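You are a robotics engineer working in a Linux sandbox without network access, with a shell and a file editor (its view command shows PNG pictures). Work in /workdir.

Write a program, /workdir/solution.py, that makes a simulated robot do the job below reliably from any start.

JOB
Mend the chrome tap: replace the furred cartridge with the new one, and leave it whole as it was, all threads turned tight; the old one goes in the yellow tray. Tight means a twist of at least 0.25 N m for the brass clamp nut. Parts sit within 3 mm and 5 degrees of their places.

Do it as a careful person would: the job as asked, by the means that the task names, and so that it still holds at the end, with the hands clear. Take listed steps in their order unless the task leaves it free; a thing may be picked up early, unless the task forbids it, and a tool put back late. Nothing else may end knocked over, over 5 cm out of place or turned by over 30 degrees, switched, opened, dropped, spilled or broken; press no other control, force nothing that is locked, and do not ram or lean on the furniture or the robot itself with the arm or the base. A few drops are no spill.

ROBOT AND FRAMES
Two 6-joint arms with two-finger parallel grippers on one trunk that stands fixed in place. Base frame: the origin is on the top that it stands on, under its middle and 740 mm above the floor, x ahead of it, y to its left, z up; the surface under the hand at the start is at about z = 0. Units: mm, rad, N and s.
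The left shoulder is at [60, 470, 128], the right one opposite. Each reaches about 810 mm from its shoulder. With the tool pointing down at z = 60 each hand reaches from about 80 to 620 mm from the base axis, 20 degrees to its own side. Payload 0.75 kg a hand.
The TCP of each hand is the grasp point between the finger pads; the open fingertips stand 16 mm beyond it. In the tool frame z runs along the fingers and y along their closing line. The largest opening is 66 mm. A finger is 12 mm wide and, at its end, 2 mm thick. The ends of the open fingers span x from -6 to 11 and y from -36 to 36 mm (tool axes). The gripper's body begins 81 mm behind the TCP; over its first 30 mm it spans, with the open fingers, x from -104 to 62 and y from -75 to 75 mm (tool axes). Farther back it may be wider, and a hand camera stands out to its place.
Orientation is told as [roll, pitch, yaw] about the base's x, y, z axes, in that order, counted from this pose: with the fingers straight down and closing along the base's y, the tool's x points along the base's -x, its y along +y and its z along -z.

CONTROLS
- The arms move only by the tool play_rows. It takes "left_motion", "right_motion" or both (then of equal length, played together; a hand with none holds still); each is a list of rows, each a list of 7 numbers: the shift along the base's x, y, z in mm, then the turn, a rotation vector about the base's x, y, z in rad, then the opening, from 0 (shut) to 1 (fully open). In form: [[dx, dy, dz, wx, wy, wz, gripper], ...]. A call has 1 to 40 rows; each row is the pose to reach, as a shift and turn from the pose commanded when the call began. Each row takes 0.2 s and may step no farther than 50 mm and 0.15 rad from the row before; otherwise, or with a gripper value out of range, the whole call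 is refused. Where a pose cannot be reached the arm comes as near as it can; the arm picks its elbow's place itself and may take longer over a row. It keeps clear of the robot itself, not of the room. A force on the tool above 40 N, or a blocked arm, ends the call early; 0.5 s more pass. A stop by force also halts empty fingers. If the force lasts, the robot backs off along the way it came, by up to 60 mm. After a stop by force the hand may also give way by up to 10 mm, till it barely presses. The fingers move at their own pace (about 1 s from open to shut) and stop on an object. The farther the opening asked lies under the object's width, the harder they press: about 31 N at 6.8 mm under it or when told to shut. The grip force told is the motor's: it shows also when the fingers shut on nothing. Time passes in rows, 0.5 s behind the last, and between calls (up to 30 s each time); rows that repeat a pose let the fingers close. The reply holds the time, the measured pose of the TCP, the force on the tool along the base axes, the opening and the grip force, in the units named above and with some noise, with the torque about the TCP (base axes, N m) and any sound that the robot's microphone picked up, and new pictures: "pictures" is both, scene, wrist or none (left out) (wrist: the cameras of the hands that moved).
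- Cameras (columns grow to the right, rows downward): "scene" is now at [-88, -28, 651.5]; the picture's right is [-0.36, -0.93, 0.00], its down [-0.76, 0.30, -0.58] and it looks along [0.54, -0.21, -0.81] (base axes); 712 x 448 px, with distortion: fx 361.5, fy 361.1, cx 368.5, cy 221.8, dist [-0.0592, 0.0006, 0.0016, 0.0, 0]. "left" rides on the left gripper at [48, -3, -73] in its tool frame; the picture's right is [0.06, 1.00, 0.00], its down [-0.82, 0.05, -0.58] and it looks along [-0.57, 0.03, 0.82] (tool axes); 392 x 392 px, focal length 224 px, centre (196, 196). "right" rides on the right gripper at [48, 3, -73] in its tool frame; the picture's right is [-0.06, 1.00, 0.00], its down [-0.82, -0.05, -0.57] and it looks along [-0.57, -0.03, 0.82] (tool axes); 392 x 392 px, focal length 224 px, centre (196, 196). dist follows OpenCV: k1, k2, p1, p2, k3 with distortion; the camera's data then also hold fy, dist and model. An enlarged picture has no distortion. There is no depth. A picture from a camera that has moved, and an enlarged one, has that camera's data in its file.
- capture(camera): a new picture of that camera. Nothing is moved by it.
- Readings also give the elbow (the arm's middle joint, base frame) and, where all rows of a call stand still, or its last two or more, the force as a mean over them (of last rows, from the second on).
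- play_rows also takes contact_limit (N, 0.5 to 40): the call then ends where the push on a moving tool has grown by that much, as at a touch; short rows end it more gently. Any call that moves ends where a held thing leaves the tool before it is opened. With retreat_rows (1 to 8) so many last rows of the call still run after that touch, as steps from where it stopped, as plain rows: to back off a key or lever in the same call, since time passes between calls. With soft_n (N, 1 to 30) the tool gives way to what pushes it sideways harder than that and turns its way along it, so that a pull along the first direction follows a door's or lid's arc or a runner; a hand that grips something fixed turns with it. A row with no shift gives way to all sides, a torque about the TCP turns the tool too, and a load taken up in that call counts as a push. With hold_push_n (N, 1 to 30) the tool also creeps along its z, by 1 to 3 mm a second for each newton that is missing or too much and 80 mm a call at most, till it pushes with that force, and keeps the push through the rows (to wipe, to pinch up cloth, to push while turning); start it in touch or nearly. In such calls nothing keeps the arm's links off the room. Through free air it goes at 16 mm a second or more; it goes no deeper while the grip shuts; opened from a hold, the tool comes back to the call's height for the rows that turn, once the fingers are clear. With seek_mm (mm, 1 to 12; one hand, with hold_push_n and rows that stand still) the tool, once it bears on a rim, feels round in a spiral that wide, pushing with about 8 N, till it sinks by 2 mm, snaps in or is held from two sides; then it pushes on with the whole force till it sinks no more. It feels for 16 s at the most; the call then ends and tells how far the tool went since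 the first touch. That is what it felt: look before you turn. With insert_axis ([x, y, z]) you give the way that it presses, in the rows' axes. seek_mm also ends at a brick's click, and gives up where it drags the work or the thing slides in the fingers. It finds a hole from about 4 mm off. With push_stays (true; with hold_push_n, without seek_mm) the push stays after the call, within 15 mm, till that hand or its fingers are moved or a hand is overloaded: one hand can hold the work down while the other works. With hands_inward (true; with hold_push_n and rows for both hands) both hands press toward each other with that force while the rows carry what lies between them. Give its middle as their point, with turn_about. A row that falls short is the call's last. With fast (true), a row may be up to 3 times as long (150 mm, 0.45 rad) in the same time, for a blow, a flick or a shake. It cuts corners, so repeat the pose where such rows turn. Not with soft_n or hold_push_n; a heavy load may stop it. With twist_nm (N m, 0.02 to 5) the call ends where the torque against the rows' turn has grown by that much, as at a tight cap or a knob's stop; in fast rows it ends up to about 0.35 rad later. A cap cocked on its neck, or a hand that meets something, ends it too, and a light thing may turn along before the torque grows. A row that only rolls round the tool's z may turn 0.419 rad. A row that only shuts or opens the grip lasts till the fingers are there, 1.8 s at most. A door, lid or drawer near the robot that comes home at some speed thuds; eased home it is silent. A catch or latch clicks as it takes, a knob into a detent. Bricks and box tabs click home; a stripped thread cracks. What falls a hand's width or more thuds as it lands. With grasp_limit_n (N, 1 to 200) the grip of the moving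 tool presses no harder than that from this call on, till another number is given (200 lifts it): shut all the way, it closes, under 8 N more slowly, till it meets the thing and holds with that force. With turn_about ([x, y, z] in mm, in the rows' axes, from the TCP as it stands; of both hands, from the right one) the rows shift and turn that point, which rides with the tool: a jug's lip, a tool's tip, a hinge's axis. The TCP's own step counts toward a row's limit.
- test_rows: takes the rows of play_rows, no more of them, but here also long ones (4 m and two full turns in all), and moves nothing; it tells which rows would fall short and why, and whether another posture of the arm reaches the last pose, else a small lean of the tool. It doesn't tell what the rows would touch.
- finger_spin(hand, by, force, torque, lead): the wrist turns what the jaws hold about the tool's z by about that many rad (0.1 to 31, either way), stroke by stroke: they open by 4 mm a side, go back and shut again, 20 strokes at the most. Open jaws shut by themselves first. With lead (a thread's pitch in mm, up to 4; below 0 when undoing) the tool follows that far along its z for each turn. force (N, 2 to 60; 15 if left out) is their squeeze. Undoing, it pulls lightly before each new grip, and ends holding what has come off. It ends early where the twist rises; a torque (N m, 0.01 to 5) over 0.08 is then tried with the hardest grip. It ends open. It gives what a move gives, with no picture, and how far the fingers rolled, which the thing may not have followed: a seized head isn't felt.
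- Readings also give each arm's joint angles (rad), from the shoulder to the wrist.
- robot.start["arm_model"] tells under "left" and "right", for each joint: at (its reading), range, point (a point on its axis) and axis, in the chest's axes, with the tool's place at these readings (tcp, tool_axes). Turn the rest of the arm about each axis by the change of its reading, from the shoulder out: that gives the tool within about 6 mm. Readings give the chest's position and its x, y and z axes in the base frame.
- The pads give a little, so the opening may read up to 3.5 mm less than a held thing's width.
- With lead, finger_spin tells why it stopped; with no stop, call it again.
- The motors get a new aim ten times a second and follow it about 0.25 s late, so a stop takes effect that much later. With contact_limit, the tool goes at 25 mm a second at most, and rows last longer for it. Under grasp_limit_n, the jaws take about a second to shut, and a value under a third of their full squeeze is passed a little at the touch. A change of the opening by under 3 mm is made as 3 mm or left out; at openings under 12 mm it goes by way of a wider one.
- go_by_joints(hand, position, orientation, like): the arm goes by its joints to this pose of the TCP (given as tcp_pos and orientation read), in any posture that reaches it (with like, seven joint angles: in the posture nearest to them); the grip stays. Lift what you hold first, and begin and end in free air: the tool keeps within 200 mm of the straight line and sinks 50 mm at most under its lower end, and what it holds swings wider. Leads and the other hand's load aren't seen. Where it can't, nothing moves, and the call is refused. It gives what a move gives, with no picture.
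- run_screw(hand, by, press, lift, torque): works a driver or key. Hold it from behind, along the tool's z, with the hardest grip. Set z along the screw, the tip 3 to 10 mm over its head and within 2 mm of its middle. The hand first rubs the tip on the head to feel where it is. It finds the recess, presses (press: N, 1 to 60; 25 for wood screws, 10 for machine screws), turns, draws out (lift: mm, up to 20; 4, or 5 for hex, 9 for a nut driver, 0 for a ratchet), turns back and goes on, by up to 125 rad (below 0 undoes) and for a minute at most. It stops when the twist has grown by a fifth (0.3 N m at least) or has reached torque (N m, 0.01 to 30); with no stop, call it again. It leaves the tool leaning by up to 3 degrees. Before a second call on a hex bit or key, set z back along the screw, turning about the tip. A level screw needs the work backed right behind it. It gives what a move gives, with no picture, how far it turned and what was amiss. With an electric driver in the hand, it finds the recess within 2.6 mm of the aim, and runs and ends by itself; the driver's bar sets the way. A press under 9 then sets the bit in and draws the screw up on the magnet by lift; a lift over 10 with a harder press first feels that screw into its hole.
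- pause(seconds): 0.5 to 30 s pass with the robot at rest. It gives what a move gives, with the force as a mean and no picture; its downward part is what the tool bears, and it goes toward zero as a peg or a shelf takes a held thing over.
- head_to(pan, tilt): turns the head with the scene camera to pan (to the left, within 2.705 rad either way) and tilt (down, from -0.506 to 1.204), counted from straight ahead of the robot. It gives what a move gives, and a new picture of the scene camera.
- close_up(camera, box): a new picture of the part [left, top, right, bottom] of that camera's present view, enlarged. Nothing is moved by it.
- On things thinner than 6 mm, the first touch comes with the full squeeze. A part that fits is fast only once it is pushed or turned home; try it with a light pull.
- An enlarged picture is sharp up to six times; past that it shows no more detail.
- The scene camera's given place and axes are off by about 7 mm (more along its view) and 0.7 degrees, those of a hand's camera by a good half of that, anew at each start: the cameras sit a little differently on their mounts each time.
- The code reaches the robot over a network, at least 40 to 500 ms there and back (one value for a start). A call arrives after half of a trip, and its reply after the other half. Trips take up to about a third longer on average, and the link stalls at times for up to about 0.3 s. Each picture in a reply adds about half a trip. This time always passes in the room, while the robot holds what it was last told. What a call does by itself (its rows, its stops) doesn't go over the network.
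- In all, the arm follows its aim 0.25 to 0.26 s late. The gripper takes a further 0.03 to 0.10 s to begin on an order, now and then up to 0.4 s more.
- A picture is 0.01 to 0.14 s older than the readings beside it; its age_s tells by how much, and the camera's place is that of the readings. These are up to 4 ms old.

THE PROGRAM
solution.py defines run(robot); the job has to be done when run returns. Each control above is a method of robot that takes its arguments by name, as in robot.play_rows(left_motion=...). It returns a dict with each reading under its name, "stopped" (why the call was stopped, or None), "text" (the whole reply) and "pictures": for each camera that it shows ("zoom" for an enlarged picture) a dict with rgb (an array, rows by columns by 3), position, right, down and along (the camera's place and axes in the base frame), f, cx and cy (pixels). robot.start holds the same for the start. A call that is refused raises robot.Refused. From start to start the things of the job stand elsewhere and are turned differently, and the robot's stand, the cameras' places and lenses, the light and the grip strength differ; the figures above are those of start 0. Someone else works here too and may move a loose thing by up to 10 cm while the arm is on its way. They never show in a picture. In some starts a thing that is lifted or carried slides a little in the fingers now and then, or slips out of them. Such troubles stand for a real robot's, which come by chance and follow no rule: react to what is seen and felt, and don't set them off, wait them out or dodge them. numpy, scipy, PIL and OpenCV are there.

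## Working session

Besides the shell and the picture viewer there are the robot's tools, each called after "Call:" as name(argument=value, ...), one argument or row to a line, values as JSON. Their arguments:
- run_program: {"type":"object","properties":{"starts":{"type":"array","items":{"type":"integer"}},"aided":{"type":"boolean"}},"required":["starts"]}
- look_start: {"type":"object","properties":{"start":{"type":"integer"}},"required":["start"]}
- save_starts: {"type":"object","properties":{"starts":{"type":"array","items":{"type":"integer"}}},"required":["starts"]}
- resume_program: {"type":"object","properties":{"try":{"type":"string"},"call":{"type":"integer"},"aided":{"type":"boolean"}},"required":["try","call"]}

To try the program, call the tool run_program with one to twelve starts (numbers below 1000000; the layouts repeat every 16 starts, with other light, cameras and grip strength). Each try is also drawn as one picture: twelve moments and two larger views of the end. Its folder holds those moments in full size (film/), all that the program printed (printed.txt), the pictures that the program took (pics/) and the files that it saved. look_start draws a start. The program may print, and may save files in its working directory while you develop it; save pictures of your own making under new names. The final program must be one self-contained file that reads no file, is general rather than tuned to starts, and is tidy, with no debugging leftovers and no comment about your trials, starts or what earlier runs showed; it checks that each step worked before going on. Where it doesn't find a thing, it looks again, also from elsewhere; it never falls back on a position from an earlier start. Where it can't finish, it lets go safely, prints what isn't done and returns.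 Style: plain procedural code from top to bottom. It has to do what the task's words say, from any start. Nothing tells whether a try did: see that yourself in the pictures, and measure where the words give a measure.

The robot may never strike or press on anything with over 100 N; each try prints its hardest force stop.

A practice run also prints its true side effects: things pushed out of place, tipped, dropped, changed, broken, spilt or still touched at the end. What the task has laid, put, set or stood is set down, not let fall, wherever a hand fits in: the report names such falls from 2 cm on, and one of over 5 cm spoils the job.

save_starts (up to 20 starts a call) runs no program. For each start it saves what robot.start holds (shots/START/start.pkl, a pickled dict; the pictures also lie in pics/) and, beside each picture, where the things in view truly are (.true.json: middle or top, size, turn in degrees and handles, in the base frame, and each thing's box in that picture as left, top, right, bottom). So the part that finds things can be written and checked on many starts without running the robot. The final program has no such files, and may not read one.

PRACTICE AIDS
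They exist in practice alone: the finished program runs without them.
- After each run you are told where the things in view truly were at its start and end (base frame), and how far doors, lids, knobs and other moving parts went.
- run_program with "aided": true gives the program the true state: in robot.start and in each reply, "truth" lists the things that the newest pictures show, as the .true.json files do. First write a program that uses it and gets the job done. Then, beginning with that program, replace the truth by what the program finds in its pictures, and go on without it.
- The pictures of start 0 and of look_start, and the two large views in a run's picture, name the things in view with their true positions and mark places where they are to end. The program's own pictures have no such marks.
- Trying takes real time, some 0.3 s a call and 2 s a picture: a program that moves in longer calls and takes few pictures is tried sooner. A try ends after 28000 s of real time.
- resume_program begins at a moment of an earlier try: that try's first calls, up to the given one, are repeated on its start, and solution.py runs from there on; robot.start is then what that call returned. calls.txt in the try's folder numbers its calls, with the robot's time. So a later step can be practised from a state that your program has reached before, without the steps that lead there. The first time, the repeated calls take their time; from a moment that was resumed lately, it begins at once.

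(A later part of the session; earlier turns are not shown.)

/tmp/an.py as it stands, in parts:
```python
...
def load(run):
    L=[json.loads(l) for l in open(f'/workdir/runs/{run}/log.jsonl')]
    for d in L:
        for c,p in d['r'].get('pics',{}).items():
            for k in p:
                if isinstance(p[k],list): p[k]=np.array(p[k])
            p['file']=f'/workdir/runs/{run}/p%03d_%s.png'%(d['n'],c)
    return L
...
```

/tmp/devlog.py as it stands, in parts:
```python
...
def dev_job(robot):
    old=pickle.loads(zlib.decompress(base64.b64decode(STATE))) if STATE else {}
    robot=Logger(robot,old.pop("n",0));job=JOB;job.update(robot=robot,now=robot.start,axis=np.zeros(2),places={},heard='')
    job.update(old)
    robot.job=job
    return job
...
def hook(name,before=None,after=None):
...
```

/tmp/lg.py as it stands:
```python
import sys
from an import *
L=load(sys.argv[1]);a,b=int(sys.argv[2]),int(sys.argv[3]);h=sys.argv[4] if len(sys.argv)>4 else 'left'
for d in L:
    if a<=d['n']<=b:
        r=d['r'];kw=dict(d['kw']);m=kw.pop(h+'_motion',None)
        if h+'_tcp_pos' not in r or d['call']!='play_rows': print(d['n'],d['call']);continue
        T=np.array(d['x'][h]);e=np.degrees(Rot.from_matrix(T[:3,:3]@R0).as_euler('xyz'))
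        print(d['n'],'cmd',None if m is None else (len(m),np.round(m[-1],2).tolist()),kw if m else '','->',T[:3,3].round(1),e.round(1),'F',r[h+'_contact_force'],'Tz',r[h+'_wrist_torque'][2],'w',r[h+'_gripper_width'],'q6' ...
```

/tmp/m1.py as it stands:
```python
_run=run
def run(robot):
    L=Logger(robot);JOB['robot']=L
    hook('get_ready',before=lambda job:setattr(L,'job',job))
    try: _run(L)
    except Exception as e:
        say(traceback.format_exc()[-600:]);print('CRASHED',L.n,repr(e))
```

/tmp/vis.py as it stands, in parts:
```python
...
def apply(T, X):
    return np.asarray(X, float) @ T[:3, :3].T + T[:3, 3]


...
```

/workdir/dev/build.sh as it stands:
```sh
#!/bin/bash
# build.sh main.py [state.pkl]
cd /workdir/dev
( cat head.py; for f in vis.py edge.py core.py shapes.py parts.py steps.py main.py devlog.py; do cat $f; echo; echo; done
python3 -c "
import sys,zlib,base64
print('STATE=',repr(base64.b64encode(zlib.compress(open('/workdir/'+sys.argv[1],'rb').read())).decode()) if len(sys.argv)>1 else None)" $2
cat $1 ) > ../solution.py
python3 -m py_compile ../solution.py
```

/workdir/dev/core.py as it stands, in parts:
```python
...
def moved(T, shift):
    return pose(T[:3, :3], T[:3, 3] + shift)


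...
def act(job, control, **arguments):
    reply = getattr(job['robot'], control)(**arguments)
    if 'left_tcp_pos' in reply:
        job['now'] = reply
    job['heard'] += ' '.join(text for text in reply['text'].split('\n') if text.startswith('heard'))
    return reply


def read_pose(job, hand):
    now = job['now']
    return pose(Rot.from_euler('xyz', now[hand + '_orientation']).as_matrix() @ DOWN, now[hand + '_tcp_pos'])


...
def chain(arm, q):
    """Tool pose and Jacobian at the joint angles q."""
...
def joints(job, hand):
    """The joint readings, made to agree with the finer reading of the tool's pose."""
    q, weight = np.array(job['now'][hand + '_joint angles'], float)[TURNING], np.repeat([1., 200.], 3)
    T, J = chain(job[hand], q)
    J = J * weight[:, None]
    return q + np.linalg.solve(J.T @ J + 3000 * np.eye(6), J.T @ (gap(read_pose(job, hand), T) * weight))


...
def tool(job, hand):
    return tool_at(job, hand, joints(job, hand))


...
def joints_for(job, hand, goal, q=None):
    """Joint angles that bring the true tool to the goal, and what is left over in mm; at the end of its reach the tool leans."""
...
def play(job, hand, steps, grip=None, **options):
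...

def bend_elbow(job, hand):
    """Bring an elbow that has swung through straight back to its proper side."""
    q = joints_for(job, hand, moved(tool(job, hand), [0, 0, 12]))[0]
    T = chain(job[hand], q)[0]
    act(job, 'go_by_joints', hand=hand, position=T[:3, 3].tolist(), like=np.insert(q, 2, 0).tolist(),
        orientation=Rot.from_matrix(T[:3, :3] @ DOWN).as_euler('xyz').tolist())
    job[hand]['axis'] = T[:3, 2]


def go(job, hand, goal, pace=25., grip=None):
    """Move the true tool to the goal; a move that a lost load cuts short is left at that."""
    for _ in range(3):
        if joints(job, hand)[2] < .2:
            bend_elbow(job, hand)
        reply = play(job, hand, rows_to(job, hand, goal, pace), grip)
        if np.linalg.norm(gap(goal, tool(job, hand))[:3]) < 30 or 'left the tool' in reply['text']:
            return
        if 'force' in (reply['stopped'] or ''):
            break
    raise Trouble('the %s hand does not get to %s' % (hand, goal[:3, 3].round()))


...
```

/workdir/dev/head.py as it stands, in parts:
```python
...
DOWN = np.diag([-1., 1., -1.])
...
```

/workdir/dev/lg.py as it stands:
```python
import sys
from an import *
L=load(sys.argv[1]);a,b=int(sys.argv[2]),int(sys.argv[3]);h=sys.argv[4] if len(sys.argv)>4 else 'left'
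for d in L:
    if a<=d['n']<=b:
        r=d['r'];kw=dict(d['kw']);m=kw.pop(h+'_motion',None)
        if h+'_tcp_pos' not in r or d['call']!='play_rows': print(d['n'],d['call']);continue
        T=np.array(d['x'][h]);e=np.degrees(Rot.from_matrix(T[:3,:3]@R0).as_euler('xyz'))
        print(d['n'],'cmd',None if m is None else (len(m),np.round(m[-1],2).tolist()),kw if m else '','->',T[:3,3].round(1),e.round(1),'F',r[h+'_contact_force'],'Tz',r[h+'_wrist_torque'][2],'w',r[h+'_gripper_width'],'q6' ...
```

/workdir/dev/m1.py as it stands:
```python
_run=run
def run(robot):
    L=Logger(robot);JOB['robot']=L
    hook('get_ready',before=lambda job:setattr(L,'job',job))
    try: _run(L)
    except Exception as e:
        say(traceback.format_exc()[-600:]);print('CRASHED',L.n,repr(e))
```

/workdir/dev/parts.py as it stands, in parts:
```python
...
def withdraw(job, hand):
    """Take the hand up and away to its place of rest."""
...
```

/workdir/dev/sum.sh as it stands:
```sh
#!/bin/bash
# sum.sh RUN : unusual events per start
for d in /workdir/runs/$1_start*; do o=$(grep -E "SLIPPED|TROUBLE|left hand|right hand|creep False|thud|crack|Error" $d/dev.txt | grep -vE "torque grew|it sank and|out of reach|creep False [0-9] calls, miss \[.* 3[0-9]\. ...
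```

Call:
resume_program(
  try="040_start134",
  call=504,
  aided=true,
)

```text
start 134: the program crashed; ended at 742 s after 6 calls; force stops 0; side effects: none; picture: runs/042_start134/film.png
truly, at the start (base frame, mm): new cartridge middle [453.0, -109.0, 49.0], turned -140.0 degrees; chrome shroud middle [390.0, 40.0, 120.0], turned -90.0 degrees; chrome tap lever middle [357.0, 40.0, 152.0], turned -90.0 degrees; yellow tray top [250.0, -175.0, 13.0], turned -90.0 degrees; yellow tray middle [250.0, -175.0, 24.0], turned -90.0 degrees; mixer tap body middle [344.0, 40.0, 62.0], turned -90.0 degrees; plumbing job board middle [350.0, 40.0, 14.0], turned -90.0 degrees; tap leaflet middle [620.0, 40.0, 133.0], turned -90.0 degrees
truly, at the end (base frame, mm): new cartridge middle [390.0, 40.0, 118.0], turned -90.0 degrees; brass clamp nut middle [390.0, 41.0, 119.0], turned -102.0 degrees; chrome shroud middle [390.0, 274.0, 28.0], turned -89.0 degrees; chrome tap lever middle [258.0, 275.0, 22.0], turned -89.0 degrees; furred cartridge middle [255.0, -181.0, 26.0], turned 19.0 degrees; yellow tray top [250.0, -175.0, 13.0], turned -90.0 degrees; mixer tap body middle [344.0, 40.0, 62.0], turned -90.0 degrees; plumbing job board middle [350.0, 40.0, 14.0], turned -90.0 degrees; yellow tray middle [250.0, -175.0, 24.0], turned -90.0 degrees; tap leaflet middle [620.0, 40.0, 133.0], turned -90.0 degrees
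start 502 [0.895, 0.96, 0.0, 0.035, 0.038, 2.1, 0.307] [  4.5   2.2 213.7] None ['left hand out of reach, approached as far as the arm can: row 1 (row 1: joint 3 ']
go_by_joints 503 [0.894, 0.949, 0.0, 0.035, 0.038, 2.072, 0.314] [  7.4  -1.2 219.8] None []
play_rows 504 [0.894, 0.918, 0.0, 0.033, 0.042, 2.173, 0.325] [ -7.5  17.  236.6] None []
go_by_joints 505 [0.894, 0.916, 0.0, 0.033, 0.045, 2.157, 0.332] [ -5.9  13.9 237.2] None []
play_rows 506 [0.894, 0.916, 0.0, 0.031, 0.047, 2.169, 0.337] [ -7.7  15.8 237.5] None []
go_by_joints 507 [0.894, 0.916, 0.0, 0.031, 0.047, 2.149, 0.344] [ -5.2  12.4 237.8] None []
play_rows 508 [0.894, 0.916, 0.0, 0.03, 0.047, 2.176, 0.342] [ -8.4  16.8 238.1] None []
Traceback (most recent call last):
  File "solution.py", line 1480, in run
    withdraw(job,'left')
    ~~~~~~~~^^^^^^^^^^^^
  File "solution.py", line 895, in withdraw
    leave_tap(job, hand)
    ~~~~~~~~~^^^^^^^^^^^
  File "solution.py", line 884, in leave_tap
    go(job, hand, moved(tool(job, hand), AWAY[hand]), 12)
    ~~^^^^^^^^^^^^^^^^^^^^^^^^^^^^^^^^^^^^^^^^^^^^^^^^^^^
  File "solution.py", line 1435, in g
    r=f(*a,**k)
  File "solution.py", line 429, in go
    raise Trouble('the %s hand does not get to %s' % (hand, goal[:3, 3].round()))
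<run_path>.Trouble: the left hand does not get to [-26.  42. 244.]
```

```bash
cd /workdir/dev; python3 - <<'E'
from an import *
L=load('042_start134')
for d in L[1:4]:
    r=d['r']
    print(d['n'],d['call'],{k:np.round(v,3).tolist() if k!='hand' else v for k,v in d['kw'].items()})
    print(r['text'])
E
```

```text
503 go_by_joints {'hand': 'left', 'position': [392.254, 44.232, 226.621], 'like': [0.895, 0.652, 0.0, 0.6, 0.037, 1.76, 0.308], 'orientation': [-0.074, -0.114, -0.591]}
clock: 734.2
left_tcp_pos: [396.3, 40.5, 221.1]
left_orientation: [-0.056, -0.072, -0.597]
left_contact_force: [7.9, -9.8, 10.3]
left_wrist_torque: [-0.21, -0.1, -0.05]
left_gripper_width: 65.9
left_grasp_force: 0.1
left_joint angles: [0.894, 0.949, 0.0, 0.035, 0.038, 2.072, 0.314]
left_elbow: [233.9, 252.8, 253.9]
right_tcp_pos: [256.6, -300.7, 245.3]
right_orientation: [-0.01, 0.036, 0.576]
right_contact_force: [0.5, -0.1, 0.3]
right_wrist_torque: [-0.01, -0.03, 0.01]
right_gripper_width: 66.0
right_grasp_force: 0.0
right_joint angles: [0.716, -0.302, 0.0, 1.831, -0.005, 1.653, 0.138]
right_elbow: [35.9, -491.1, 431.9]
chest position: [0.0, 0.2, 128.2]
chest axes: [[1.0, 0.0, 0.0], [0.0, 1.0, 0.0], [0.0, 0.0, 1.0]]
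head pan, tilt: [-0.002, 0.949]
504 play_rows {'left_motion': [[-7.978, 9.208, 17.037, -0.038, -0.026, 0.007, 1.0], [-15.089, 18.348, 21.559, -0.012, -0.005, 0.003, 1.0], [-21.666, 26.701, 26.103, -0.008, -0.002, 0.003, 1.0], [-28.329, 35.181, 30.626, -0.003, 0.002, 0.001, 1.0], [-35.121, 43.833, 35.127, 0.002, 0.007, -0.0, 1.0]]}
clock: 736.0
left_tcp_pos: [381.3, 58.7, 237.9]
left_orientation: [-0.038, -0.007, -0.593]
left_contact_force: [1.1, -2.6, -5.3]
left_wrist_torque: [-0.11, -0.17, 0.04]
left_gripper_width: 65.9
left_grasp_force: 0.0
left_joint angles: [0.894, 0.918, 0.0, 0.033, 0.042, 2.173, 0.325]
left_elbow: [232.1, 256.0, 263.1]
right_tcp_pos: [256.6, -300.7, 245.3]
right_orientation: [-0.01, 0.036, 0.576]
right_contact_force: [-0.7, -0.4, 0.3]
right_wrist_torque: [-0.01, -0.01, 0.02]
right_gripper_width: 66.0
right_grasp_force: 0.0
right_joint angles: [0.716, -0.302, 0.0, 1.831, -0.005, 1.653, 0.138]
right_elbow: [35.9, -491.1, 431.9]
left joints allow a turn about the tool's z of: [3.316, -2.618]
chest position: [0.0, 0.2, 128.2]
chest axes: [[1.0, 0.0, 0.0], [0.0, 1.0, 0.0], [0.0, 0.0, 1.0]]
head pan, tilt: [-0.002, 0.949]
505 go_by_joints {'hand': 'left', 'position': [380.041, 58.938, 249.456], 'like': [0.894, 0.606, 0.0, 0.6, 0.04, 1.83, 0.324], 'orientation': [-0.07, -0.089, -0.579]}
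clock: 737.4
left_tcp_pos: [383.0, 55.6, 238.5]
left_orientation: [-0.047, -0.023, -0.588]
left_contact_force: [3.0, -3.0, 2.4]
left_wrist_torque: [0.13, 0.2, -0.06]
left_gripper_width: 65.9
left_grasp_force: 0.1
left_joint angles: [0.894, 0.916, 0.0, 0.033, 0.045, 2.157, 0.332]
left_elbow: [232.1, 256.0, 263.1]
right_tcp_pos: [256.6, -300.7, 245.3]
right_orientation: [-0.01, 0.036, 0.576]
right_contact_force: [0.2, 0.4, -0.1]
right_wrist_torque: [-0.02, 0.02, 0.0]
right_gripper_width: 66.0
right_grasp_force: 0.0
right_joint angles: [0.716, -0.302, 0.0, 1.831, -0.005, 1.653, 0.138]
right_elbow: [35.9, -491.1, 431.9]
chest position: [0.0, 0.2, 128.2]
chest axes: [[1.0, 0.0, 0.0], [0.0, 1.0, 0.0], [0.0, 0.0, 1.0]]
head pan, tilt: [-0.002, 0.949]
```

```bash
cd /workdir/dev; cat > e19.py <<'E'
def run(robot):
    job=dev_job(robot)
    def q(t): print(t,job['robot'].n,job['now']['left_joint angles'],tool(job,'left')[:3,3].round(1),job['now']['stopped'],[l[:80] for l in job['now']['text'].split('\n') if l.startswith('left hand')])
    hook('act',after=lambda r,j,c,**k:q(c))
    q('start')
    hand='left'
    for d in ([-20,26,12],[-40,52,12],[-80,104,12]):
        qq = joints_for(job, hand, moved(tool(job, hand), d))[0]
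        T = chain(job[hand], qq)[0]
        print(qq)
        act(job, 'go_by_joints', hand=hand, position=T[:3, 3].tolist(), like=np.insert(qq, 2, 0).tolist(),
            orientation=Rot.from_matrix(T[:3, :3] @ DOWN).as_euler('xyz').tolist())
        if joints(job,hand)[2]>.3: break
    withdraw(job,'left')
    q('end')
E
./build.sh e19.py runs/040_start134/state_502.pkl
```

```text
(no output)
```

Call:
resume_program(
  try="040_start134",
  call=504,
  aided=true,
)

```text
start 134: the program crashed; ended at 747 s after 9 calls; force stops 0; side effects: none; picture: runs/043_start134/film.png
truly, at the start (base frame, mm): new cartridge middle [453.0, -109.0, 49.0], turned -140.0 degrees; chrome shroud middle [390.0, 40.0, 120.0], turned -90.0 degrees; chrome tap lever middle [357.0, 40.0, 152.0], turned -90.0 degrees; yellow tray top [250.0, -175.0, 13.0], turned -90.0 degrees; yellow tray middle [250.0, -175.0, 24.0], turned -90.0 degrees; mixer tap body middle [344.0, 40.0, 62.0], turned -90.0 degrees; plumbing job board middle [350.0, 40.0, 14.0], turned -90.0 degrees; tap leaflet middle [620.0, 40.0, 133.0], turned -90.0 degrees
truly, at the end (base frame, mm): new cartridge middle [390.0, 40.0, 118.0], turned -90.0 degrees; brass clamp nut middle [390.0, 41.0, 119.0], turned -102.0 degrees; chrome shroud middle [390.0, 274.0, 28.0], turned -89.0 degrees; chrome tap lever middle [258.0, 275.0, 22.0], turned -89.0 degrees; furred cartridge middle [255.0, -181.0, 26.0], turned 19.0 degrees; yellow tray top [250.0, -175.0, 13.0], turned -90.0 degrees; mixer tap body middle [344.0, 40.0, 62.0], turned -90.0 degrees; plumbing job board middle [350.0, 40.0, 14.0], turned -90.0 degrees; yellow tray middle [250.0, -175.0, 24.0], turned -90.0 degrees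; tap leaflet middle [620.0, 40.0, 133.0], turned -90.0 degrees
start 502 [0.895, 0.96, 0.0, 0.035, 0.038, 2.1, 0.307] [  4.5   2.2 213.7] None ['left hand out of reach, approached as far as the arm can: row 1 (row 1: joint 3 ']
[0.895 0.551 0.772 0.037 1.771 0.305]
go_by_joints 503 [0.894, 0.942, 0.0, 0.033, 0.04, 2.164, 0.319] [ -4.5  13.6 222.8] None []
[0.894 0.372 1.032 0.038 1.736 0.314]
go_by_joints 504 [0.894, 0.942, 0.0, 0.033, 0.047, 2.211, 0.332] [-11.   20.4 223.4] None []
[0.893 0.119 1.395 0.043 1.671 0.321]
go_by_joints 505 [0.894, 0.942, 0.0, 0.033, 0.047, 2.211, 0.332] [-11.1  20.5 224. ] None []
go_by_joints 506 [0.894, 0.939, 0.0, 0.031, 0.052, 2.211, 0.349] [-11.7  20.4 226. ] None []
play_rows 507 [0.894, 0.899, 0.0, 0.031, 0.058, 2.211, 0.347] [-15.3  23.1 246.8] None []
go_by_joints 508 [0.894, 0.899, 0.0, 0.03, 0.058, 2.211, 0.353] [-15.3  23.2 247.2] None []
play_rows 509 [0.894, 0.897, 0.0, 0.03, 0.061, 2.211, 0.36] [-15.6  23.1 247.6] None []
go_by_joints 510 [0.894, 0.897, 0.0, 0.03, 0.061, 2.211, 0.365] [-15.5  23.1 248. ] None []
play_rows 511 [0.894, 0.895, 0.0, 0.03, 0.066, 2.211, 0.365] [-16.5  22.5 248.4] None []
Traceback (most recent call last):
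  File "solution.py", line 1488, in run
    withdraw(job,'left')
    ~~~~~~~~^^^^^^^^^^^^
  File "solution.py", line 895, in withdraw
    leave_tap(job, hand)
    ~~~~~~~~~^^^^^^^^^^^
  File "solution.py", line 884, in leave_tap
    go(job, hand, moved(tool(job, hand), AWAY[hand]), 12)
    ~~^^^^^^^^^^^^^^^^^^^^^^^^^^^^^^^^^^^^^^^^^^^^^^^^^^^
  File "solution.py", line 1435, in g
    r=f(*a,**k)
  File "solution.py", line 429, in go
    raise Trouble('the %s hand does not get to %s' % (hand, goal[:3, 3].round()))
<run_path>.Trouble: the left hand does not get to [-41.  60. 254.]
```

```bash
cd /workdir/dev; python3 - <<'E'
from an import *
import glob
for f in sorted(glob.glob('../runs/0[34][059]_start1*')):
    run=f.split('/')[-1]
    if run=='040_start134': continue
    L=load(run);lo=[i for i,d in enumerate(L) if 'left_joint angles' in d['r'] and d['r']['left_joint angles'][3]<.17 and d['call']=='play_rows']
    if lo:
        print(run,lo)
        for d in L[lo[0]-2:lo[-1]+5][:16]:
          if d['call']=='play_rows' and 'left_motion' in d['kw']:
            r=d['r'];m=d['kw']['left_motion']
            print('  ',d['n'],len(m),np.round(m[0][:6],2),np.round(m[-1][:6],2),r['left_joint angles'][3],[l[-40:] for l in r['text'].split('\n') if l.startswith('left hand')])
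E
```

```text
(no output)
```

```bash
cd /workdir/dev; python3 lg.py 035_start106 328 338 | cut -c1-250; grep -E "^33[0-9] " ../runs/035_start106/dev.txt | cut -c1-200; python3 - <<'E'
from an import *
import glob
out=[]
for f in sorted(glob.glob('../runs/0[34][059]_start1*')):
    run=f.split('/')[-1]
    L=load(run)
    out.append(min(d['r']['left_joint angles'][3] for d in L if 'left_joint angles' in d['r']))
print(np.sort(out))
E
```

```text
328 cmd (15, [-1.23, -3.12, -0.33, 0.01, 0.01, -1.24, 1.0]) {} -> [  4.6  -3.7 179.2] [ -0.4   1.  -34.7] F [-0.9, 2.2, -3.7] Tz -0.01 w 66.0 q6 0.271 
329 pause
330 close_up
331 pause
332 close_up
333 cmd (5, [-30.17, 39.92, 29.33, -0.0, -0.0, -0.0, 1.0]) {} -> [  1.6   0.1 183.2] [ -0.4   1.5 -35.2] F [12.5, -14.5, 2.8] Tz 0.05 w 66.0 q6 0.264 
334 cmd (5, [35.02, 147.75, -15.88, 0.0, -0.01, -0.0, 1.0]) {} -> [ 36.2 147.6 174.8] [ -0.5   0.5 -35. ] F [11.0, -8.6, 2.4] Tz 0.02 w 66.0 q6 0.01 
335 cmd (2, [2.34, -2.98, -59.29, 0.01, 0.01, -0.0, 1.0]) {} -> [ 37.1 148.  125.6] [ -0.2  -0.2 -34.8] F [1.4, -0.4, 4.5] Tz 0.0 w 66.0 q6 0.012 
336 pause
337 close_up
338 cmd (4, [3.45, -3.76, -62.27, 0.01, 0.01, -0.0, 1.0]) {} -> [ 40.5 143.9  60.1] [  0.1   0.8 -35.2] F [-2.4, 2.7, 2.2] Tz -0.03 w 66.0 q6 0.014 
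332   fit stem (4, 4, 3) [  0.5  -1.1 143.2] lean [ 0.7 -0.3] yaw -0 seen 0.80 | T new [390, 40, 118] y90 t0 fur [252, -178, 26] y21 t90
332   stem yaw -0.2
333 !! left hand out of reach, approached as far as the arm can: row 2 (row 2: joint 3 at its end (1 is at the should
333 == refit ring
333 == find left ring
337   fit ring (30, 30, 0) [ 37.5 145.7  18. ] lean [-0.  0.] yaw 0 seen 1.00 | T  [426, 188, 14] y-69 t0
337   tint 0.74
337   yaw -35
[0.03  0.216 0.218 0.223 0.223 0.223 0.225 0.227 0.227 0.229 0.232 0.232 0.234 0.234 0.234 0.239 0.239 0.241 0.241 0.246 0.246 0.253 0.255 0.264 0.267 0.278 0.288 0.318 0.346 0.426 0.588 0.611 0.613
 0.831 0.97  0.983 0.993]
```

```bash
cd /workdir/dev; cat > e19.py <<'E'
def run(robot):
    job=dev_job(robot)
    def q(t): print(t,job['robot'].n,job['now']['left_joint angles'],tool(job,'left')[:3,3].round(1),job['now']['stopped'],[l[-60:] for l in job['now']['text'].split('\n') if l.startswith('left hand')])
    hook('act',after=lambda r,j,c,**k:q(c))
    q('start')
    hand='left';arm=job[hand]
    for out in (4,10,25,45):
        T=read_pose(job,hand);u=apply(T,[0,0,-199.7])-arm['points'][1];u/=np.linalg.norm(u)
        play(job,hand,[np.r_[u*out,0,0,0]])
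        play(job,hand,[np.r_[-u*k,0,0,0] for k in (15,30)])
        if joints(job,hand)[2]>.3: break
    q('end')
E
./build.sh e19.py runs/040_start134/state_502.pkl
```

```text
(no output)
```

Call:
resume_program(
  try="040_start134",
  call=504,
  aided=true,
)

```text
start 134: the program ran to its end; ended at 742 s after 8 calls; force stops 0; side effects: none; picture: runs/044_start134/film.png
truly, at the start (base frame, mm): new cartridge middle [453.0, -109.0, 49.0], turned -140.0 degrees; chrome shroud middle [390.0, 40.0, 120.0], turned -90.0 degrees; chrome tap lever middle [357.0, 40.0, 152.0], turned -90.0 degrees; yellow tray top [250.0, -175.0, 13.0], turned -90.0 degrees; yellow tray middle [250.0, -175.0, 24.0], turned -90.0 degrees; mixer tap body middle [344.0, 40.0, 62.0], turned -90.0 degrees; plumbing job board middle [350.0, 40.0, 14.0], turned -90.0 degrees; tap leaflet middle [620.0, 40.0, 133.0], turned -90.0 degrees
truly, at the end (base frame, mm): new cartridge middle [390.0, 40.0, 118.0], turned -90.0 degrees; brass clamp nut middle [390.0, 41.0, 119.0], turned -102.0 degrees; chrome shroud middle [390.0, 274.0, 28.0], turned -89.0 degrees; chrome tap lever middle [258.0, 275.0, 22.0], turned -89.0 degrees; furred cartridge middle [255.0, -181.0, 26.0], turned 19.0 degrees; yellow tray top [250.0, -175.0, 13.0], turned -90.0 degrees; mixer tap body middle [344.0, 40.0, 62.0], turned -90.0 degrees; plumbing job board middle [350.0, 40.0, 14.0], turned -90.0 degrees; tap leaflet middle [620.0, 40.0, 133.0], turned -90.0 degrees; yellow tray middle [250.0, -175.0, 24.0], turned -90.0 degrees
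start 502 [0.895, 0.96, 0.0, 0.035, 0.038, 2.1, 0.307] [  4.5   2.2 213.7] None [' end (1 is at the shoulder); short by 21.0 mm and 0.017 rad)']
play_rows 503 [0.894, 0.925, 0.0, 0.15, 0.038, 2.037, 0.305] [  7.1  -1.  202.4] None []
play_rows 504 [0.894, 0.963, 0.0, 0.035, 0.038, 2.119, 0.305] [  2.5   5.3 212.1] None []
play_rows 505 [0.894, 0.963, 0.0, 0.033, 0.038, 2.119, 0.305] [  2.5   5.3 212.1] None []
play_rows 506 [0.894, 0.963, 0.0, 0.033, 0.038, 2.119, 0.305] [  2.5   5.3 212.1] None []
play_rows 507 [0.894, 0.965, 0.0, 0.031, 0.038, 2.119, 0.305] [  2.5   5.4 212.1] None []
play_rows 508 [0.894, 0.965, 0.0, 0.031, 0.038, 2.119, 0.305] [  2.5   5.4 212.1] None []
play_rows 509 [0.894, 0.965, 0.0, 0.031, 0.038, 2.131, 0.305] [  1.2   7.  211.8] None []
play_rows 510 [0.894, 0.965, 0.0, 0.03, 0.038, 2.133, 0.305] [  1.    7.2 211.8] None []
end 510 [0.894, 0.965, 0.0, 0.03, 0.038, 2.133, 0.305] [  1.    7.2 211.8] None []
```

```bash
cd /workdir/dev; cat > e19.py <<'E'
def run(robot):
    job=dev_job(robot)
    def q(t): print(t,job['robot'].n,job['now']['left_joint angles'],tool(job,'left')[:3,3].round(1),job['now']['stopped'],[l[-60:] for l in job['now']['text'].split('\n') if l.startswith('left hand')])
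    hook('act',after=lambda r,j,c,**k:q(c))
    q('start')
    hand='left';arm=job[hand]
    for out in (20,45,45,45):
        T=read_pose(job,hand);u=apply(T,[0,0,-199.7])-arm['points'][1];u/=np.linalg.norm(u)
        play(job,hand,[np.r_[u*out,0,0,0]])
        play(job,hand,[np.r_[-u*k,0,0,0] for k in (25,)])
        if joints(job,hand)[2]>.3: break
    q('end')
E
./build.sh e19.py runs/040_start134/state_502.pkl
```

```text
(no output)
```

Call:
resume_program(
  try="040_start134",
  call=504,
  aided=true,
)

```text
start 134: the program ran to its end; ended at 742 s after 8 calls; force stops 0; side effects: none; picture: runs/045_start134/film.png
truly, at the start (base frame, mm): new cartridge middle [453.0, -109.0, 49.0], turned -140.0 degrees; chrome shroud middle [390.0, 40.0, 120.0], turned -90.0 degrees; chrome tap lever middle [357.0, 40.0, 152.0], turned -90.0 degrees; yellow tray top [250.0, -175.0, 13.0], turned -90.0 degrees; yellow tray middle [250.0, -175.0, 24.0], turned -90.0 degrees; mixer tap body middle [344.0, 40.0, 62.0], turned -90.0 degrees; plumbing job board middle [350.0, 40.0, 14.0], turned -90.0 degrees; tap leaflet middle [620.0, 40.0, 133.0], turned -90.0 degrees
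truly, at the end (base frame, mm): new cartridge middle [390.0, 40.0, 118.0], turned -90.0 degrees; brass clamp nut middle [390.0, 41.0, 119.0], turned -102.0 degrees; chrome shroud middle [390.0, 274.0, 28.0], turned -89.0 degrees; chrome tap lever middle [258.0, 275.0, 22.0], turned -89.0 degrees; furred cartridge middle [255.0, -181.0, 26.0], turned 19.0 degrees; yellow tray top [250.0, -175.0, 13.0], turned -90.0 degrees; mixer tap body middle [344.0, 40.0, 62.0], turned -90.0 degrees; plumbing job board middle [350.0, 40.0, 14.0], turned -90.0 degrees; tap leaflet middle [620.0, 40.0, 133.0], turned -90.0 degrees; yellow tray middle [250.0, -175.0, 24.0], turned -90.0 degrees
start 502 [0.895, 0.96, 0.0, 0.035, 0.038, 2.1, 0.307] [  4.5   2.2 213.7] None [' end (1 is at the shoulder); short by 21.0 mm and 0.017 rad)']
play_rows 503 [0.894, 0.944, 0.0, 0.113, 0.038, 2.058, 0.305] [  6.7  -0.4 202.3] None [' (row 1: the arm is stretched; short by 19.0 mm and 0.0 rad)']
play_rows 504 [0.894, 0.965, 0.0, 0.035, 0.038, 2.128, 0.305] [  1.6   6.5 210.8] None []
play_rows 505 [0.894, 0.948, 0.0, 0.112, 0.038, 2.056, 0.305] [  7.3  -1.1 200.6] None [' (row 1: the arm is stretched; short by 20.0 mm and 0.0 rad)']
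play_rows 506 [0.894, 0.963, 0.0, 0.035, 0.038, 2.112, 0.305] [  3.4   4.1 211.9] None []
play_rows 507 [0.894, 0.939, 0.0, 0.126, 0.038, 2.051, 0.305] [  7.   -0.7 202. ] None [' (row 1: the arm is stretched; short by 17.0 mm and 0.0 rad)']
play_rows 508 [0.894, 0.967, 0.0, 0.035, 0.038, 2.149, 0.305] [ -1.    9.6 210.7] None []
play_rows 509 [0.894, 0.955, 0.0, 0.089, 0.038, 2.072, 0.305] [  6.4   0.1 202.5] None [' (row 1: the arm is stretched; short by 21.0 mm and 0.0 rad)']
play_rows 510 [0.894, 0.962, 0.0, 0.035, 0.038, 2.128, 0.305] [  1.3   6.7 213.2] None []
end 510 [0.894, 0.962, 0.0, 0.035, 0.038, 2.128, 0.305] [  1.3   6.7 213.2] None []
```

```bash
cd /workdir/dev; python3 - <<'E'
s=open('core.py').read()
a=s.index('def bend_elbow');b=s.index('def go(job')
s=s[:a]+s[b:]
s=s.replace("""        if joints(job, hand)[2] < .2:
            bend_elbow(job, hand)
""","")
open('core.py','w').write(s)
E
./build.sh m1.py
```

```text
(no output)
```

Call:
run_program(
  starts=[134,135,136,137,138,139,140,141,142,143,144,145],
  aided=true,
)

```text
start 134: the program ran to its end; ended at 896 s after 616 calls; force stops 0; side effects: none; picture: runs/046_start134/film.png
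truly, at the start (base frame, mm): new cartridge middle [453.0, -109.0, 49.0], turned -140.0 degrees; chrome shroud middle [390.0, 40.0, 120.0], turned -90.0 degrees; chrome tap lever middle [357.0, 40.0, 152.0], turned -90.0 degrees; yellow tray top [250.0, -175.0, 13.0], turned -90.0 degrees; yellow tray middle [250.0, -175.0, 24.0], turned -90.0 degrees; mixer tap body middle [344.0, 40.0, 62.0], turned -90.0 degrees; plumbing job board middle [350.0, 40.0, 14.0], turned -90.0 degrees; tap leaflet middle [620.0, 40.0, 133.0], turned -90.0 degrees
truly, at the end (base frame, mm): chrome shroud middle [391.0, 40.0, 120.0], turned -91.0 degrees; chrome tap lever middle [358.0, 40.0, 152.0], turned -90.0 degrees; furred cartridge middle [247.0, -179.0, 26.0], turned 22.0 degrees; yellow tray top [250.0, -175.0, 13.0], turned -90.0 degrees; yellow tray middle [250.0, -175.0, 24.0], turned -90.0 degrees; mixer tap body middle [345.0, 40.0, 62.0], turned -90.0 degrees; plumbing job board middle [350.0, 40.0, 14.0], turned -90.0 degrees
The tap has its new cartridge and is whole again; the old one is in the tray.

start 135: the program ran to its end; ended at 931 s after 583 calls; force stops 0; side effects: none; picture: runs/046_start135/film.png
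truly, at the start (base frame, mm): new cartridge middle [358.0, -104.0, 49.0], turned -118.0 degrees; chrome shroud middle [390.0, 40.0, 120.0], turned -90.0 degrees; chrome tap lever middle [357.0, 40.0, 152.0], turned -90.0 degrees; yellow tray top [250.0, -175.0, 13.0], turned -90.0 degrees; mixer tap body middle [344.0, 40.0, 62.0], turned -90.0 degrees; plumbing job board middle [350.0, 40.0, 14.0], turned -90.0 degrees; yellow tray middle [250.0, -175.0, 24.0], turned -90.0 degrees; tap leaflet middle [620.0, 40.0, 133.0], turned -90.0 degrees
truly, at the end (base frame, mm): new cartridge middle [389.0, 41.0, 118.0], turned -91.0 degrees; chrome shroud middle [389.0, 41.0, 120.0], turned -90.0 degrees; chrome tap lever middle [356.0, 40.0, 152.0], turned -87.0 degrees; furred cartridge middle [248.0, -182.0, 26.0], turned 22.0 degrees; yellow tray top [250.0, -175.0, 13.0], turned -90.0 degrees; yellow tray middle [250.0, -175.0, 24.0], turned -90.0 degrees; mixer tap body middle [342.0, 41.0, 62.0], turned -90.0 degrees; plumbing job board middle [350.0, 40.0, 14.0], turned -90.0 degrees; tap leaflet middle [620.0, 40.0, 133.0], turned -90.0 degrees
The tap has its new cartridge and is whole again; the old one is in the tray.

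start 136: the program ran to its end; ended at 714 s after 623 calls; force stops 0; side effects: none; picture: runs/046_start136/film.png
truly, at the start (base frame, mm): new cartridge middle [364.0, -189.0, 49.0], turned -81.0 degrees; chrome shroud middle [390.0, 40.0, 120.0], turned -90.0 degrees; chrome tap lever middle [357.0, 40.0, 152.0], turned -90.0 degrees; yellow tray top [250.0, -175.0, 13.0], turned -90.0 degrees; yellow tray middle [250.0, -175.0, 24.0], turned -90.0 degrees; mixer tap body middle [344.0, 40.0, 62.0], turned -90.0 degrees; plumbing job board middle [350.0, 40.0, 14.0], turned -90.0 degrees; tap leaflet middle [625.0, 46.0, 133.0], turned -90.0 degrees
truly, at the end (base frame, mm): chrome shroud middle [389.0, 41.0, 120.0], turned -89.0 degrees; chrome tap lever middle [356.0, 42.0, 152.0], turned -91.0 degrees; furred cartridge middle [252.0, -182.0, 26.0], turned 21.0 degrees; yellow tray top [250.0, -175.0, 13.0], turned -90.0 degrees; yellow tray middle [250.0, -175.0, 24.0], turned -90.0 degrees; mixer tap body middle [343.0, 41.0, 62.0], turned -90.0 degrees; plumbing job board middle [350.0, 40.0, 14.0], turned -90.0 degrees
The tap has its new cartridge and is whole again; the old one is in the tray.

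start 137: the program ran to its end; ended at 718 s after 580 calls; force stops 0; side effects: none; picture: runs/046_start137/film.png
truly, at the start (base frame, mm): new cartridge middle [377.0, -180.0, 49.0], turned -136.0 degrees; chrome shroud middle [390.0, 40.0, 120.0], turned -90.0 degrees; chrome tap lever middle [357.0, 40.0, 152.0], turned -90.0 degrees; yellow tray top [250.0, -175.0, 13.0], turned -90.0 degrees; yellow tray middle [250.0, -175.0, 24.0], turned -90.0 degrees; mixer tap body middle [344.0, 40.0, 62.0], turned -90.0 degrees; plumbing job board middle [350.0, 40.0, 14.0], turned -90.0 degrees; tap leaflet middle [620.0, 40.0, 133.0], turned -90.0 degrees
truly, at the end (base frame, mm): new cartridge middle [389.0, 41.0, 118.0], turned -90.0 degrees; chrome shroud middle [389.0, 41.0, 120.0], turned -85.0 degrees; chrome tap lever middle [356.0, 41.0, 152.0], turned -90.0 degrees; furred cartridge middle [253.0, -183.0, 26.0], turned 19.0 degrees; yellow tray top [250.0, -175.0, 13.0], turned -90.0 degrees; yellow tray middle [250.0, -175.0, 24.0], turned -90.0 degrees; mixer tap body middle [343.0, 41.0, 62.0], turned -90.0 degrees; plumbing job board middle [350.0, 40.0, 14.0], turned -90.0 degrees; tap leaflet middle [620.0, 40.0, 133.0], turned -90.0 degrees
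The tap has its new cartridge and is whole again; the old one is in the tray.

start 138: the program ran to its end; ended at 734 s after 589 calls; force stops 0; side effects: none; picture: runs/046_start138/film.png
truly, at the start (base frame, mm): new cartridge middle [364.0, -102.0, 49.0], turned 15.0 degrees; chrome shroud middle [390.0, 40.0, 120.0], turned -90.0 degrees; chrome tap lever middle [357.0, 40.0, 152.0], turned -90.0 degrees; yellow tray top [250.0, -175.0, 13.0], turned -90.0 degrees; yellow tray middle [250.0, -175.0, 24.0], turned -90.0 degrees; mixer tap body middle [344.0, 40.0, 62.0], turned -90.0 degrees; plumbing job board middle [350.0, 40.0, 14.0], turned -90.0 degrees; tap leaflet middle [620.0, 40.0, 133.0], turned -90.0 degrees
truly, at the end (base frame, mm): new cartridge middle [389.0, 42.0, 118.0], turned 90.0 degrees; chrome shroud middle [389.0, 41.0, 120.0], turned -89.0 degrees; chrome tap lever middle [356.0, 41.0, 152.0], turned -90.0 degrees; furred cartridge middle [255.0, -183.0, 26.0], turned 19.0 degrees; yellow tray top [250.0, -175.0, 13.0], turned -90.0 degrees; yellow tray middle [250.0, -175.0, 24.0], turned -90.0 degrees; mixer tap body middle [342.0, 41.0, 62.0], turned -90.0 degrees; plumbing job board middle [350.0, 40.0, 14.0], turned -90.0 degrees; tap leaflet middle [620.0, 40.0, 133.0], turned -90.0 degrees
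The tap has its new cartridge and is whole again; the old one is in the tray.

start 139: the program ran to its end; ended at 809 s after 606 calls; force stops 0; side effects: none; picture: runs/046_start139/film.png
truly, at the start (base frame, mm): new cartridge middle [486.0, -128.0, 49.0], turned -165.0 degrees; chrome shroud middle [390.0, 40.0, 120.0], turned -90.0 degrees; chrome tap lever middle [357.0, 40.0, 152.0], turned -90.0 degrees; yellow tray top [250.0, -175.0, 13.0], turned -90.0 degrees; mixer tap body middle [344.0, 40.0, 62.0], turned -90.0 degrees; yellow tray middle [250.0, -175.0, 24.0], turned -90.0 degrees; plumbing job board middle [350.0, 40.0, 14.0], turned -90.0 degrees; tap leaflet middle [620.0, 40.0, 133.0], turned -90.0 degrees
truly, at the end (base frame, mm): chrome shroud middle [390.0, 41.0, 120.0], turned -88.0 degrees; chrome tap lever middle [357.0, 40.0, 152.0], turned -88.0 degrees; furred cartridge middle [253.0, -185.0, 26.0], turned 17.0 degrees; yellow tray top [250.0, -175.0, 13.0], turned -90.0 degrees; yellow tray middle [250.0, -175.0, 24.0], turned -90.0 degrees; mixer tap body middle [344.0, 41.0, 62.0], turned -90.0 degrees; plumbing job board middle [350.0, 40.0, 14.0], turned -90.0 degrees; tap leaflet middle [620.0, 40.0, 133.0], turned -90.0 degrees
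The tap has its new cartridge and is whole again; the old one is in the tray.

start 140: the program ran to its end; ended at 701 s after 602 calls; force stops 0; side effects: none; picture: runs/046_start140/film.png
truly, at the start (base frame, mm): new cartridge middle [358.0, -132.0, 49.0], turned -4.0 degrees; chrome shroud middle [290.0, 40.0, 120.0], turned -90.0 degrees; chrome tap lever middle [257.0, 40.0, 152.0], turned -90.0 degrees; yellow tray top [150.0, -175.0, 13.0], turned -90.0 degrees; mixer tap body middle [244.0, 40.0, 62.0], turned -90.0 degrees; plumbing job board middle [250.0, 40.0, 14.0], turned -90.0 degrees; yellow tray middle [150.0, -175.0, 24.0], turned -90.0 degrees; tap leaflet middle [524.0, 37.0, 133.0], turned -91.0 degrees
truly, at the end (base frame, mm): new cartridge middle [290.0, 42.0, 118.0], turned 88.0 degrees; chrome shroud middle [290.0, 41.0, 120.0], turned -92.0 degrees; chrome tap lever middle [257.0, 42.0, 152.0], turned -91.0 degrees; furred cartridge middle [156.0, -179.0, 26.0], turned 19.0 degrees; yellow tray top [150.0, -175.0, 13.0], turned -90.0 degrees; yellow tray middle [150.0, -175.0, 24.0], turned -90.0 degrees; mixer tap body middle [243.0, 41.0, 62.0], turned -90.0 degrees; plumbing job board middle [250.0, 40.0, 14.0], turned -90.0 degrees
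The tap has its new cartridge and is whole again; the old one is in the tray.

start 141: the program ran to its end; ended at 775 s after 582 calls; force stops 0; side effects: none; picture: runs/046_start141/film.png
truly, at the start (base frame, mm): new cartridge middle [477.0, -98.0, 49.0], turned -63.0 degrees; chrome shroud middle [390.0, 40.0, 120.0], turned -90.0 degrees; chrome tap lever middle [357.0, 40.0, 152.0], turned -90.0 degrees; yellow tray top [250.0, -175.0, 13.0], turned -90.0 degrees; yellow tray middle [250.0, -175.0, 24.0], turned -90.0 degrees; mixer tap body middle [344.0, 40.0, 62.0], turned -90.0 degrees; plumbing job board middle [350.0, 40.0, 14.0], turned -90.0 degrees; tap leaflet middle [621.0, 49.0, 133.0], turned -90.0 degrees
truly, at the end (base frame, mm): chrome shroud middle [389.0, 41.0, 120.0], turned -90.0 degrees; chrome tap lever middle [356.0, 41.0, 152.0], turned -90.0 degrees; furred cartridge middle [250.0, -181.0, 26.0], turned 22.0 degrees; yellow tray top [250.0, -175.0, 13.0], turned -90.0 degrees; yellow tray middle [250.0, -175.0, 24.0], turned -90.0 degrees; mixer tap body middle [343.0, 41.0, 62.0], turned -90.0 degrees; plumbing job board middle [350.0, 40.0, 14.0], turned -90.0 degrees; tap leaflet middle [621.0, 49.0, 133.0], turned -90.0 degrees
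The tap has its new cartridge and is whole again; the old one is in the tray.

start 142: the program ran to its end; ended at 893 s after 608 calls; force stops 0; side effects: none; picture: runs/046_start142/film.png
truly, at the start (base frame, mm): new cartridge middle [390.0, -106.0, 49.0], turned -72.0 degrees; chrome shroud middle [390.0, 40.0, 120.0], turned -90.0 degrees; chrome tap lever middle [357.0, 40.0, 152.0], turned -90.0 degrees; yellow tray top [250.0, -175.0, 13.0], turned -90.0 degrees; yellow tray middle [250.0, -175.0, 24.0], turned -90.0 degrees; mixer tap body middle [344.0, 40.0, 62.0], turned -90.0 degrees; plumbing job board middle [350.0, 40.0, 14.0], turned -90.0 degrees; tap leaflet middle [620.0, 40.0, 133.0], turned -90.0 degrees
truly, at the end (base frame, mm): new cartridge middle [389.0, 41.0, 118.0], turned -94.0 degrees; chrome shroud middle [389.0, 41.0, 120.0], turned -91.0 degrees; chrome tap lever middle [356.0, 42.0, 152.0], turned -91.0 degrees; furred cartridge middle [252.0, -183.0, 26.0], turned 19.0 degrees; yellow tray top [250.0, -175.0, 13.0], turned -90.0 degrees; yellow tray middle [250.0, -175.0, 24.0], turned -90.0 degrees; mixer tap body middle [343.0, 41.0, 62.0], turned -90.0 degrees; plumbing job board middle [350.0, 40.0, 14.0], turned -90.0 degrees; tap leaflet middle [620.0, 40.0, 133.0], turned -90.0 degrees
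The tap has its new cartridge and is whole again; the old one is in the tray.

start 143: the program ran to its end; ended at 1059 s after 684 calls; force stops 1, the hardest at 42 N; side effects: none; picture: runs/046_start143/film.png
truly, at the start (base frame, mm): new cartridge middle [367.0, -124.0, 49.0], turned -20.0 degrees; chrome shroud middle [390.0, 40.0, 120.0], turned -90.0 degrees; chrome tap lever middle [357.0, 40.0, 152.0], turned -90.0 degrees; yellow tray top [250.0, -175.0, 13.0], turned -90.0 degrees; mixer tap body middle [344.0, 40.0, 62.0], turned -90.0 degrees; yellow tray middle [250.0, -175.0, 24.0], turned -90.0 degrees; plumbing job board middle [350.0, 40.0, 14.0], turned -90.0 degrees; tap leaflet middle [623.0, 23.0, 133.0], turned -90.0 degrees
truly, at the end (base frame, mm): new cartridge middle [390.0, 41.0, 118.0], turned -88.0 degrees; chrome shroud middle [390.0, 40.0, 120.0], turned -90.0 degrees; chrome tap lever middle [357.0, 39.0, 152.0], turned -88.0 degrees; furred cartridge middle [253.0, -183.0, 26.0], turned 19.0 degrees; yellow tray top [250.0, -175.0, 13.0], turned -90.0 degrees; yellow tray middle [250.0, -175.0, 24.0], turned -90.0 degrees; mixer tap body middle [344.0, 40.0, 62.0], turned -89.0 degrees; plumbing job board middle [350.0, 40.0, 14.0], turned -90.0 degrees
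The tap has its new cartridge and is whole again; the old one is in the tray.

start 144: the program ran to its end; ended at 765 s after 606 calls; force stops 0; side effects: none; picture: runs/046_start144/film.png
truly, at the start (base frame, mm): new cartridge middle [375.0, -184.0, 49.0], turned 120.0 degrees; chrome shroud middle [290.0, 40.0, 120.0], turned -90.0 degrees; chrome tap lever middle [257.0, 40.0, 152.0], turned -90.0 degrees; yellow tray top [150.0, -175.0, 13.0], turned -90.0 degrees; mixer tap body middle [244.0, 40.0, 62.0], turned -90.0 degrees; plumbing job board middle [250.0, 40.0, 14.0], turned -90.0 degrees; yellow tray middle [150.0, -175.0, 24.0], turned -90.0 degrees; tap leaflet middle [520.0, 40.0, 133.0], turned -90.0 degrees
truly, at the end (base frame, mm): new cartridge middle [289.0, 41.0, 118.0], turned 90.0 degrees; chrome shroud middle [289.0, 41.0, 120.0], turned -85.0 degrees; chrome tap lever middle [256.0, 41.0, 152.0], turned -90.0 degrees; furred cartridge middle [162.0, -177.0, 26.0], turned 19.0 degrees; yellow tray top [150.0, -175.0, 13.0], turned -90.0 degrees; yellow tray middle [150.0, -175.0, 24.0], turned -90.0 degrees; mixer tap body middle [243.0, 41.0, 62.0], turned -90.0 degrees; plumbing job board middle [250.0, 40.0, 14.0], turned -90.0 degrees; tap leaflet middle [520.0, 40.0, 133.0], turned -90.0 degrees
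The tap has its new cartridge and is whole again; the old one is in the tray.

start 145: the program ran to its end; ended at 1177 s after 784 calls; force stops 0; side effects: none; picture: runs/046_start145/film.png
truly, at the start (base frame, mm): new cartridge middle [405.0, -91.0, 49.0], turned 173.0 degrees; chrome shroud middle [390.0, 40.0, 120.0], turned -90.0 degrees; chrome tap lever middle [357.0, 40.0, 152.0], turned -90.0 degrees; yellow tray top [250.0, -175.0, 13.0], turned -90.0 degrees; yellow tray middle [250.0, -175.0, 24.0], turned -90.0 degrees; mixer tap body middle [344.0, 40.0, 62.0], turned -90.0 degrees; plumbing job board middle [350.0, 40.0, 14.0], turned -90.0 degrees; tap leaflet middle [624.0, 48.0, 133.0], turned -90.0 degrees
truly, at the end (base frame, mm): chrome shroud middle [389.0, 41.0, 120.0], turned -89.0 degrees; chrome tap lever middle [356.0, 43.0, 152.0], turned -92.0 degrees; furred cartridge middle [253.0, -181.0, 26.0], turned 20.0 degrees; yellow tray top [250.0, -175.0, 13.0], turned -90.0 degrees; yellow tray middle [250.0, -175.0, 24.0], turned -90.0 degrees; mixer tap body middle [343.0, 41.0, 62.0], turned -90.0 degrees; plumbing job board middle [350.0, 40.0, 14.0], turned -90.0 degrees; tap leaflet middle [624.0, 48.0, 133.0], turned -90.0 degrees
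The tap has its new cartridge and is whole again; the old one is in the tray.
```

```bash
cd /workdir/dev; ./sum.sh 046; python3 - <<'E'
from an import *
import glob
out=[]
for f in sorted(glob.glob('../runs/046_start1*')):
    run=f.split('/')[-1]
    L=load(run)
    out.append(min(d['r']['left_joint angles'][3] for d in L if 'left_joint angles' in d['r']))
print(np.array(out))
E
```

```text
-- 135
560   creep False 14 calls, miss [ 0.3 -0.5 -4.7] Fz 9.5
-- 139
309   creep False 10 calls, miss [ 0.5  0.1 -6.9] Fz 8.3
583   creep False 13 calls, miss [ 0.3 -0.7 -4.7] Fz 2.1
-- 141
299   creep False 10 calls, miss [-0.2  0.5 -7.5] Fz 9.2
-- 143
171 !! stopped in row 2 (left hand): the held thing left the tool; the commanded pose is now the measured one
174 !! SLIPPED the nut slipped out of the fingers
195 !! stopped in row 9 (left hand): the force on the tool passed its limit at 42 N (the readings are from aft
217 !! stopped in row 5 (left hand): the held thing left the tool; the commanded pose is now the measured one
469 !! stopped in row 5 (left hand): the held thing left the tool; the commanded pose is now the measured one
469 !! SLIPPED the nut slipped out of the fingers
-- 145
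300   creep False 9 calls, miss [ 0.  -0.  -6.9] Fz 7.6
375 !! SLIPPED the ring does not sit on the tap as it should
450 !! SLIPPED the ring does not sit on the tap as it should
[0.555 0.553 0.555 0.565 0.548 0.545 0.976 0.559 0.56  0.456 0.833 0.44 ]
```

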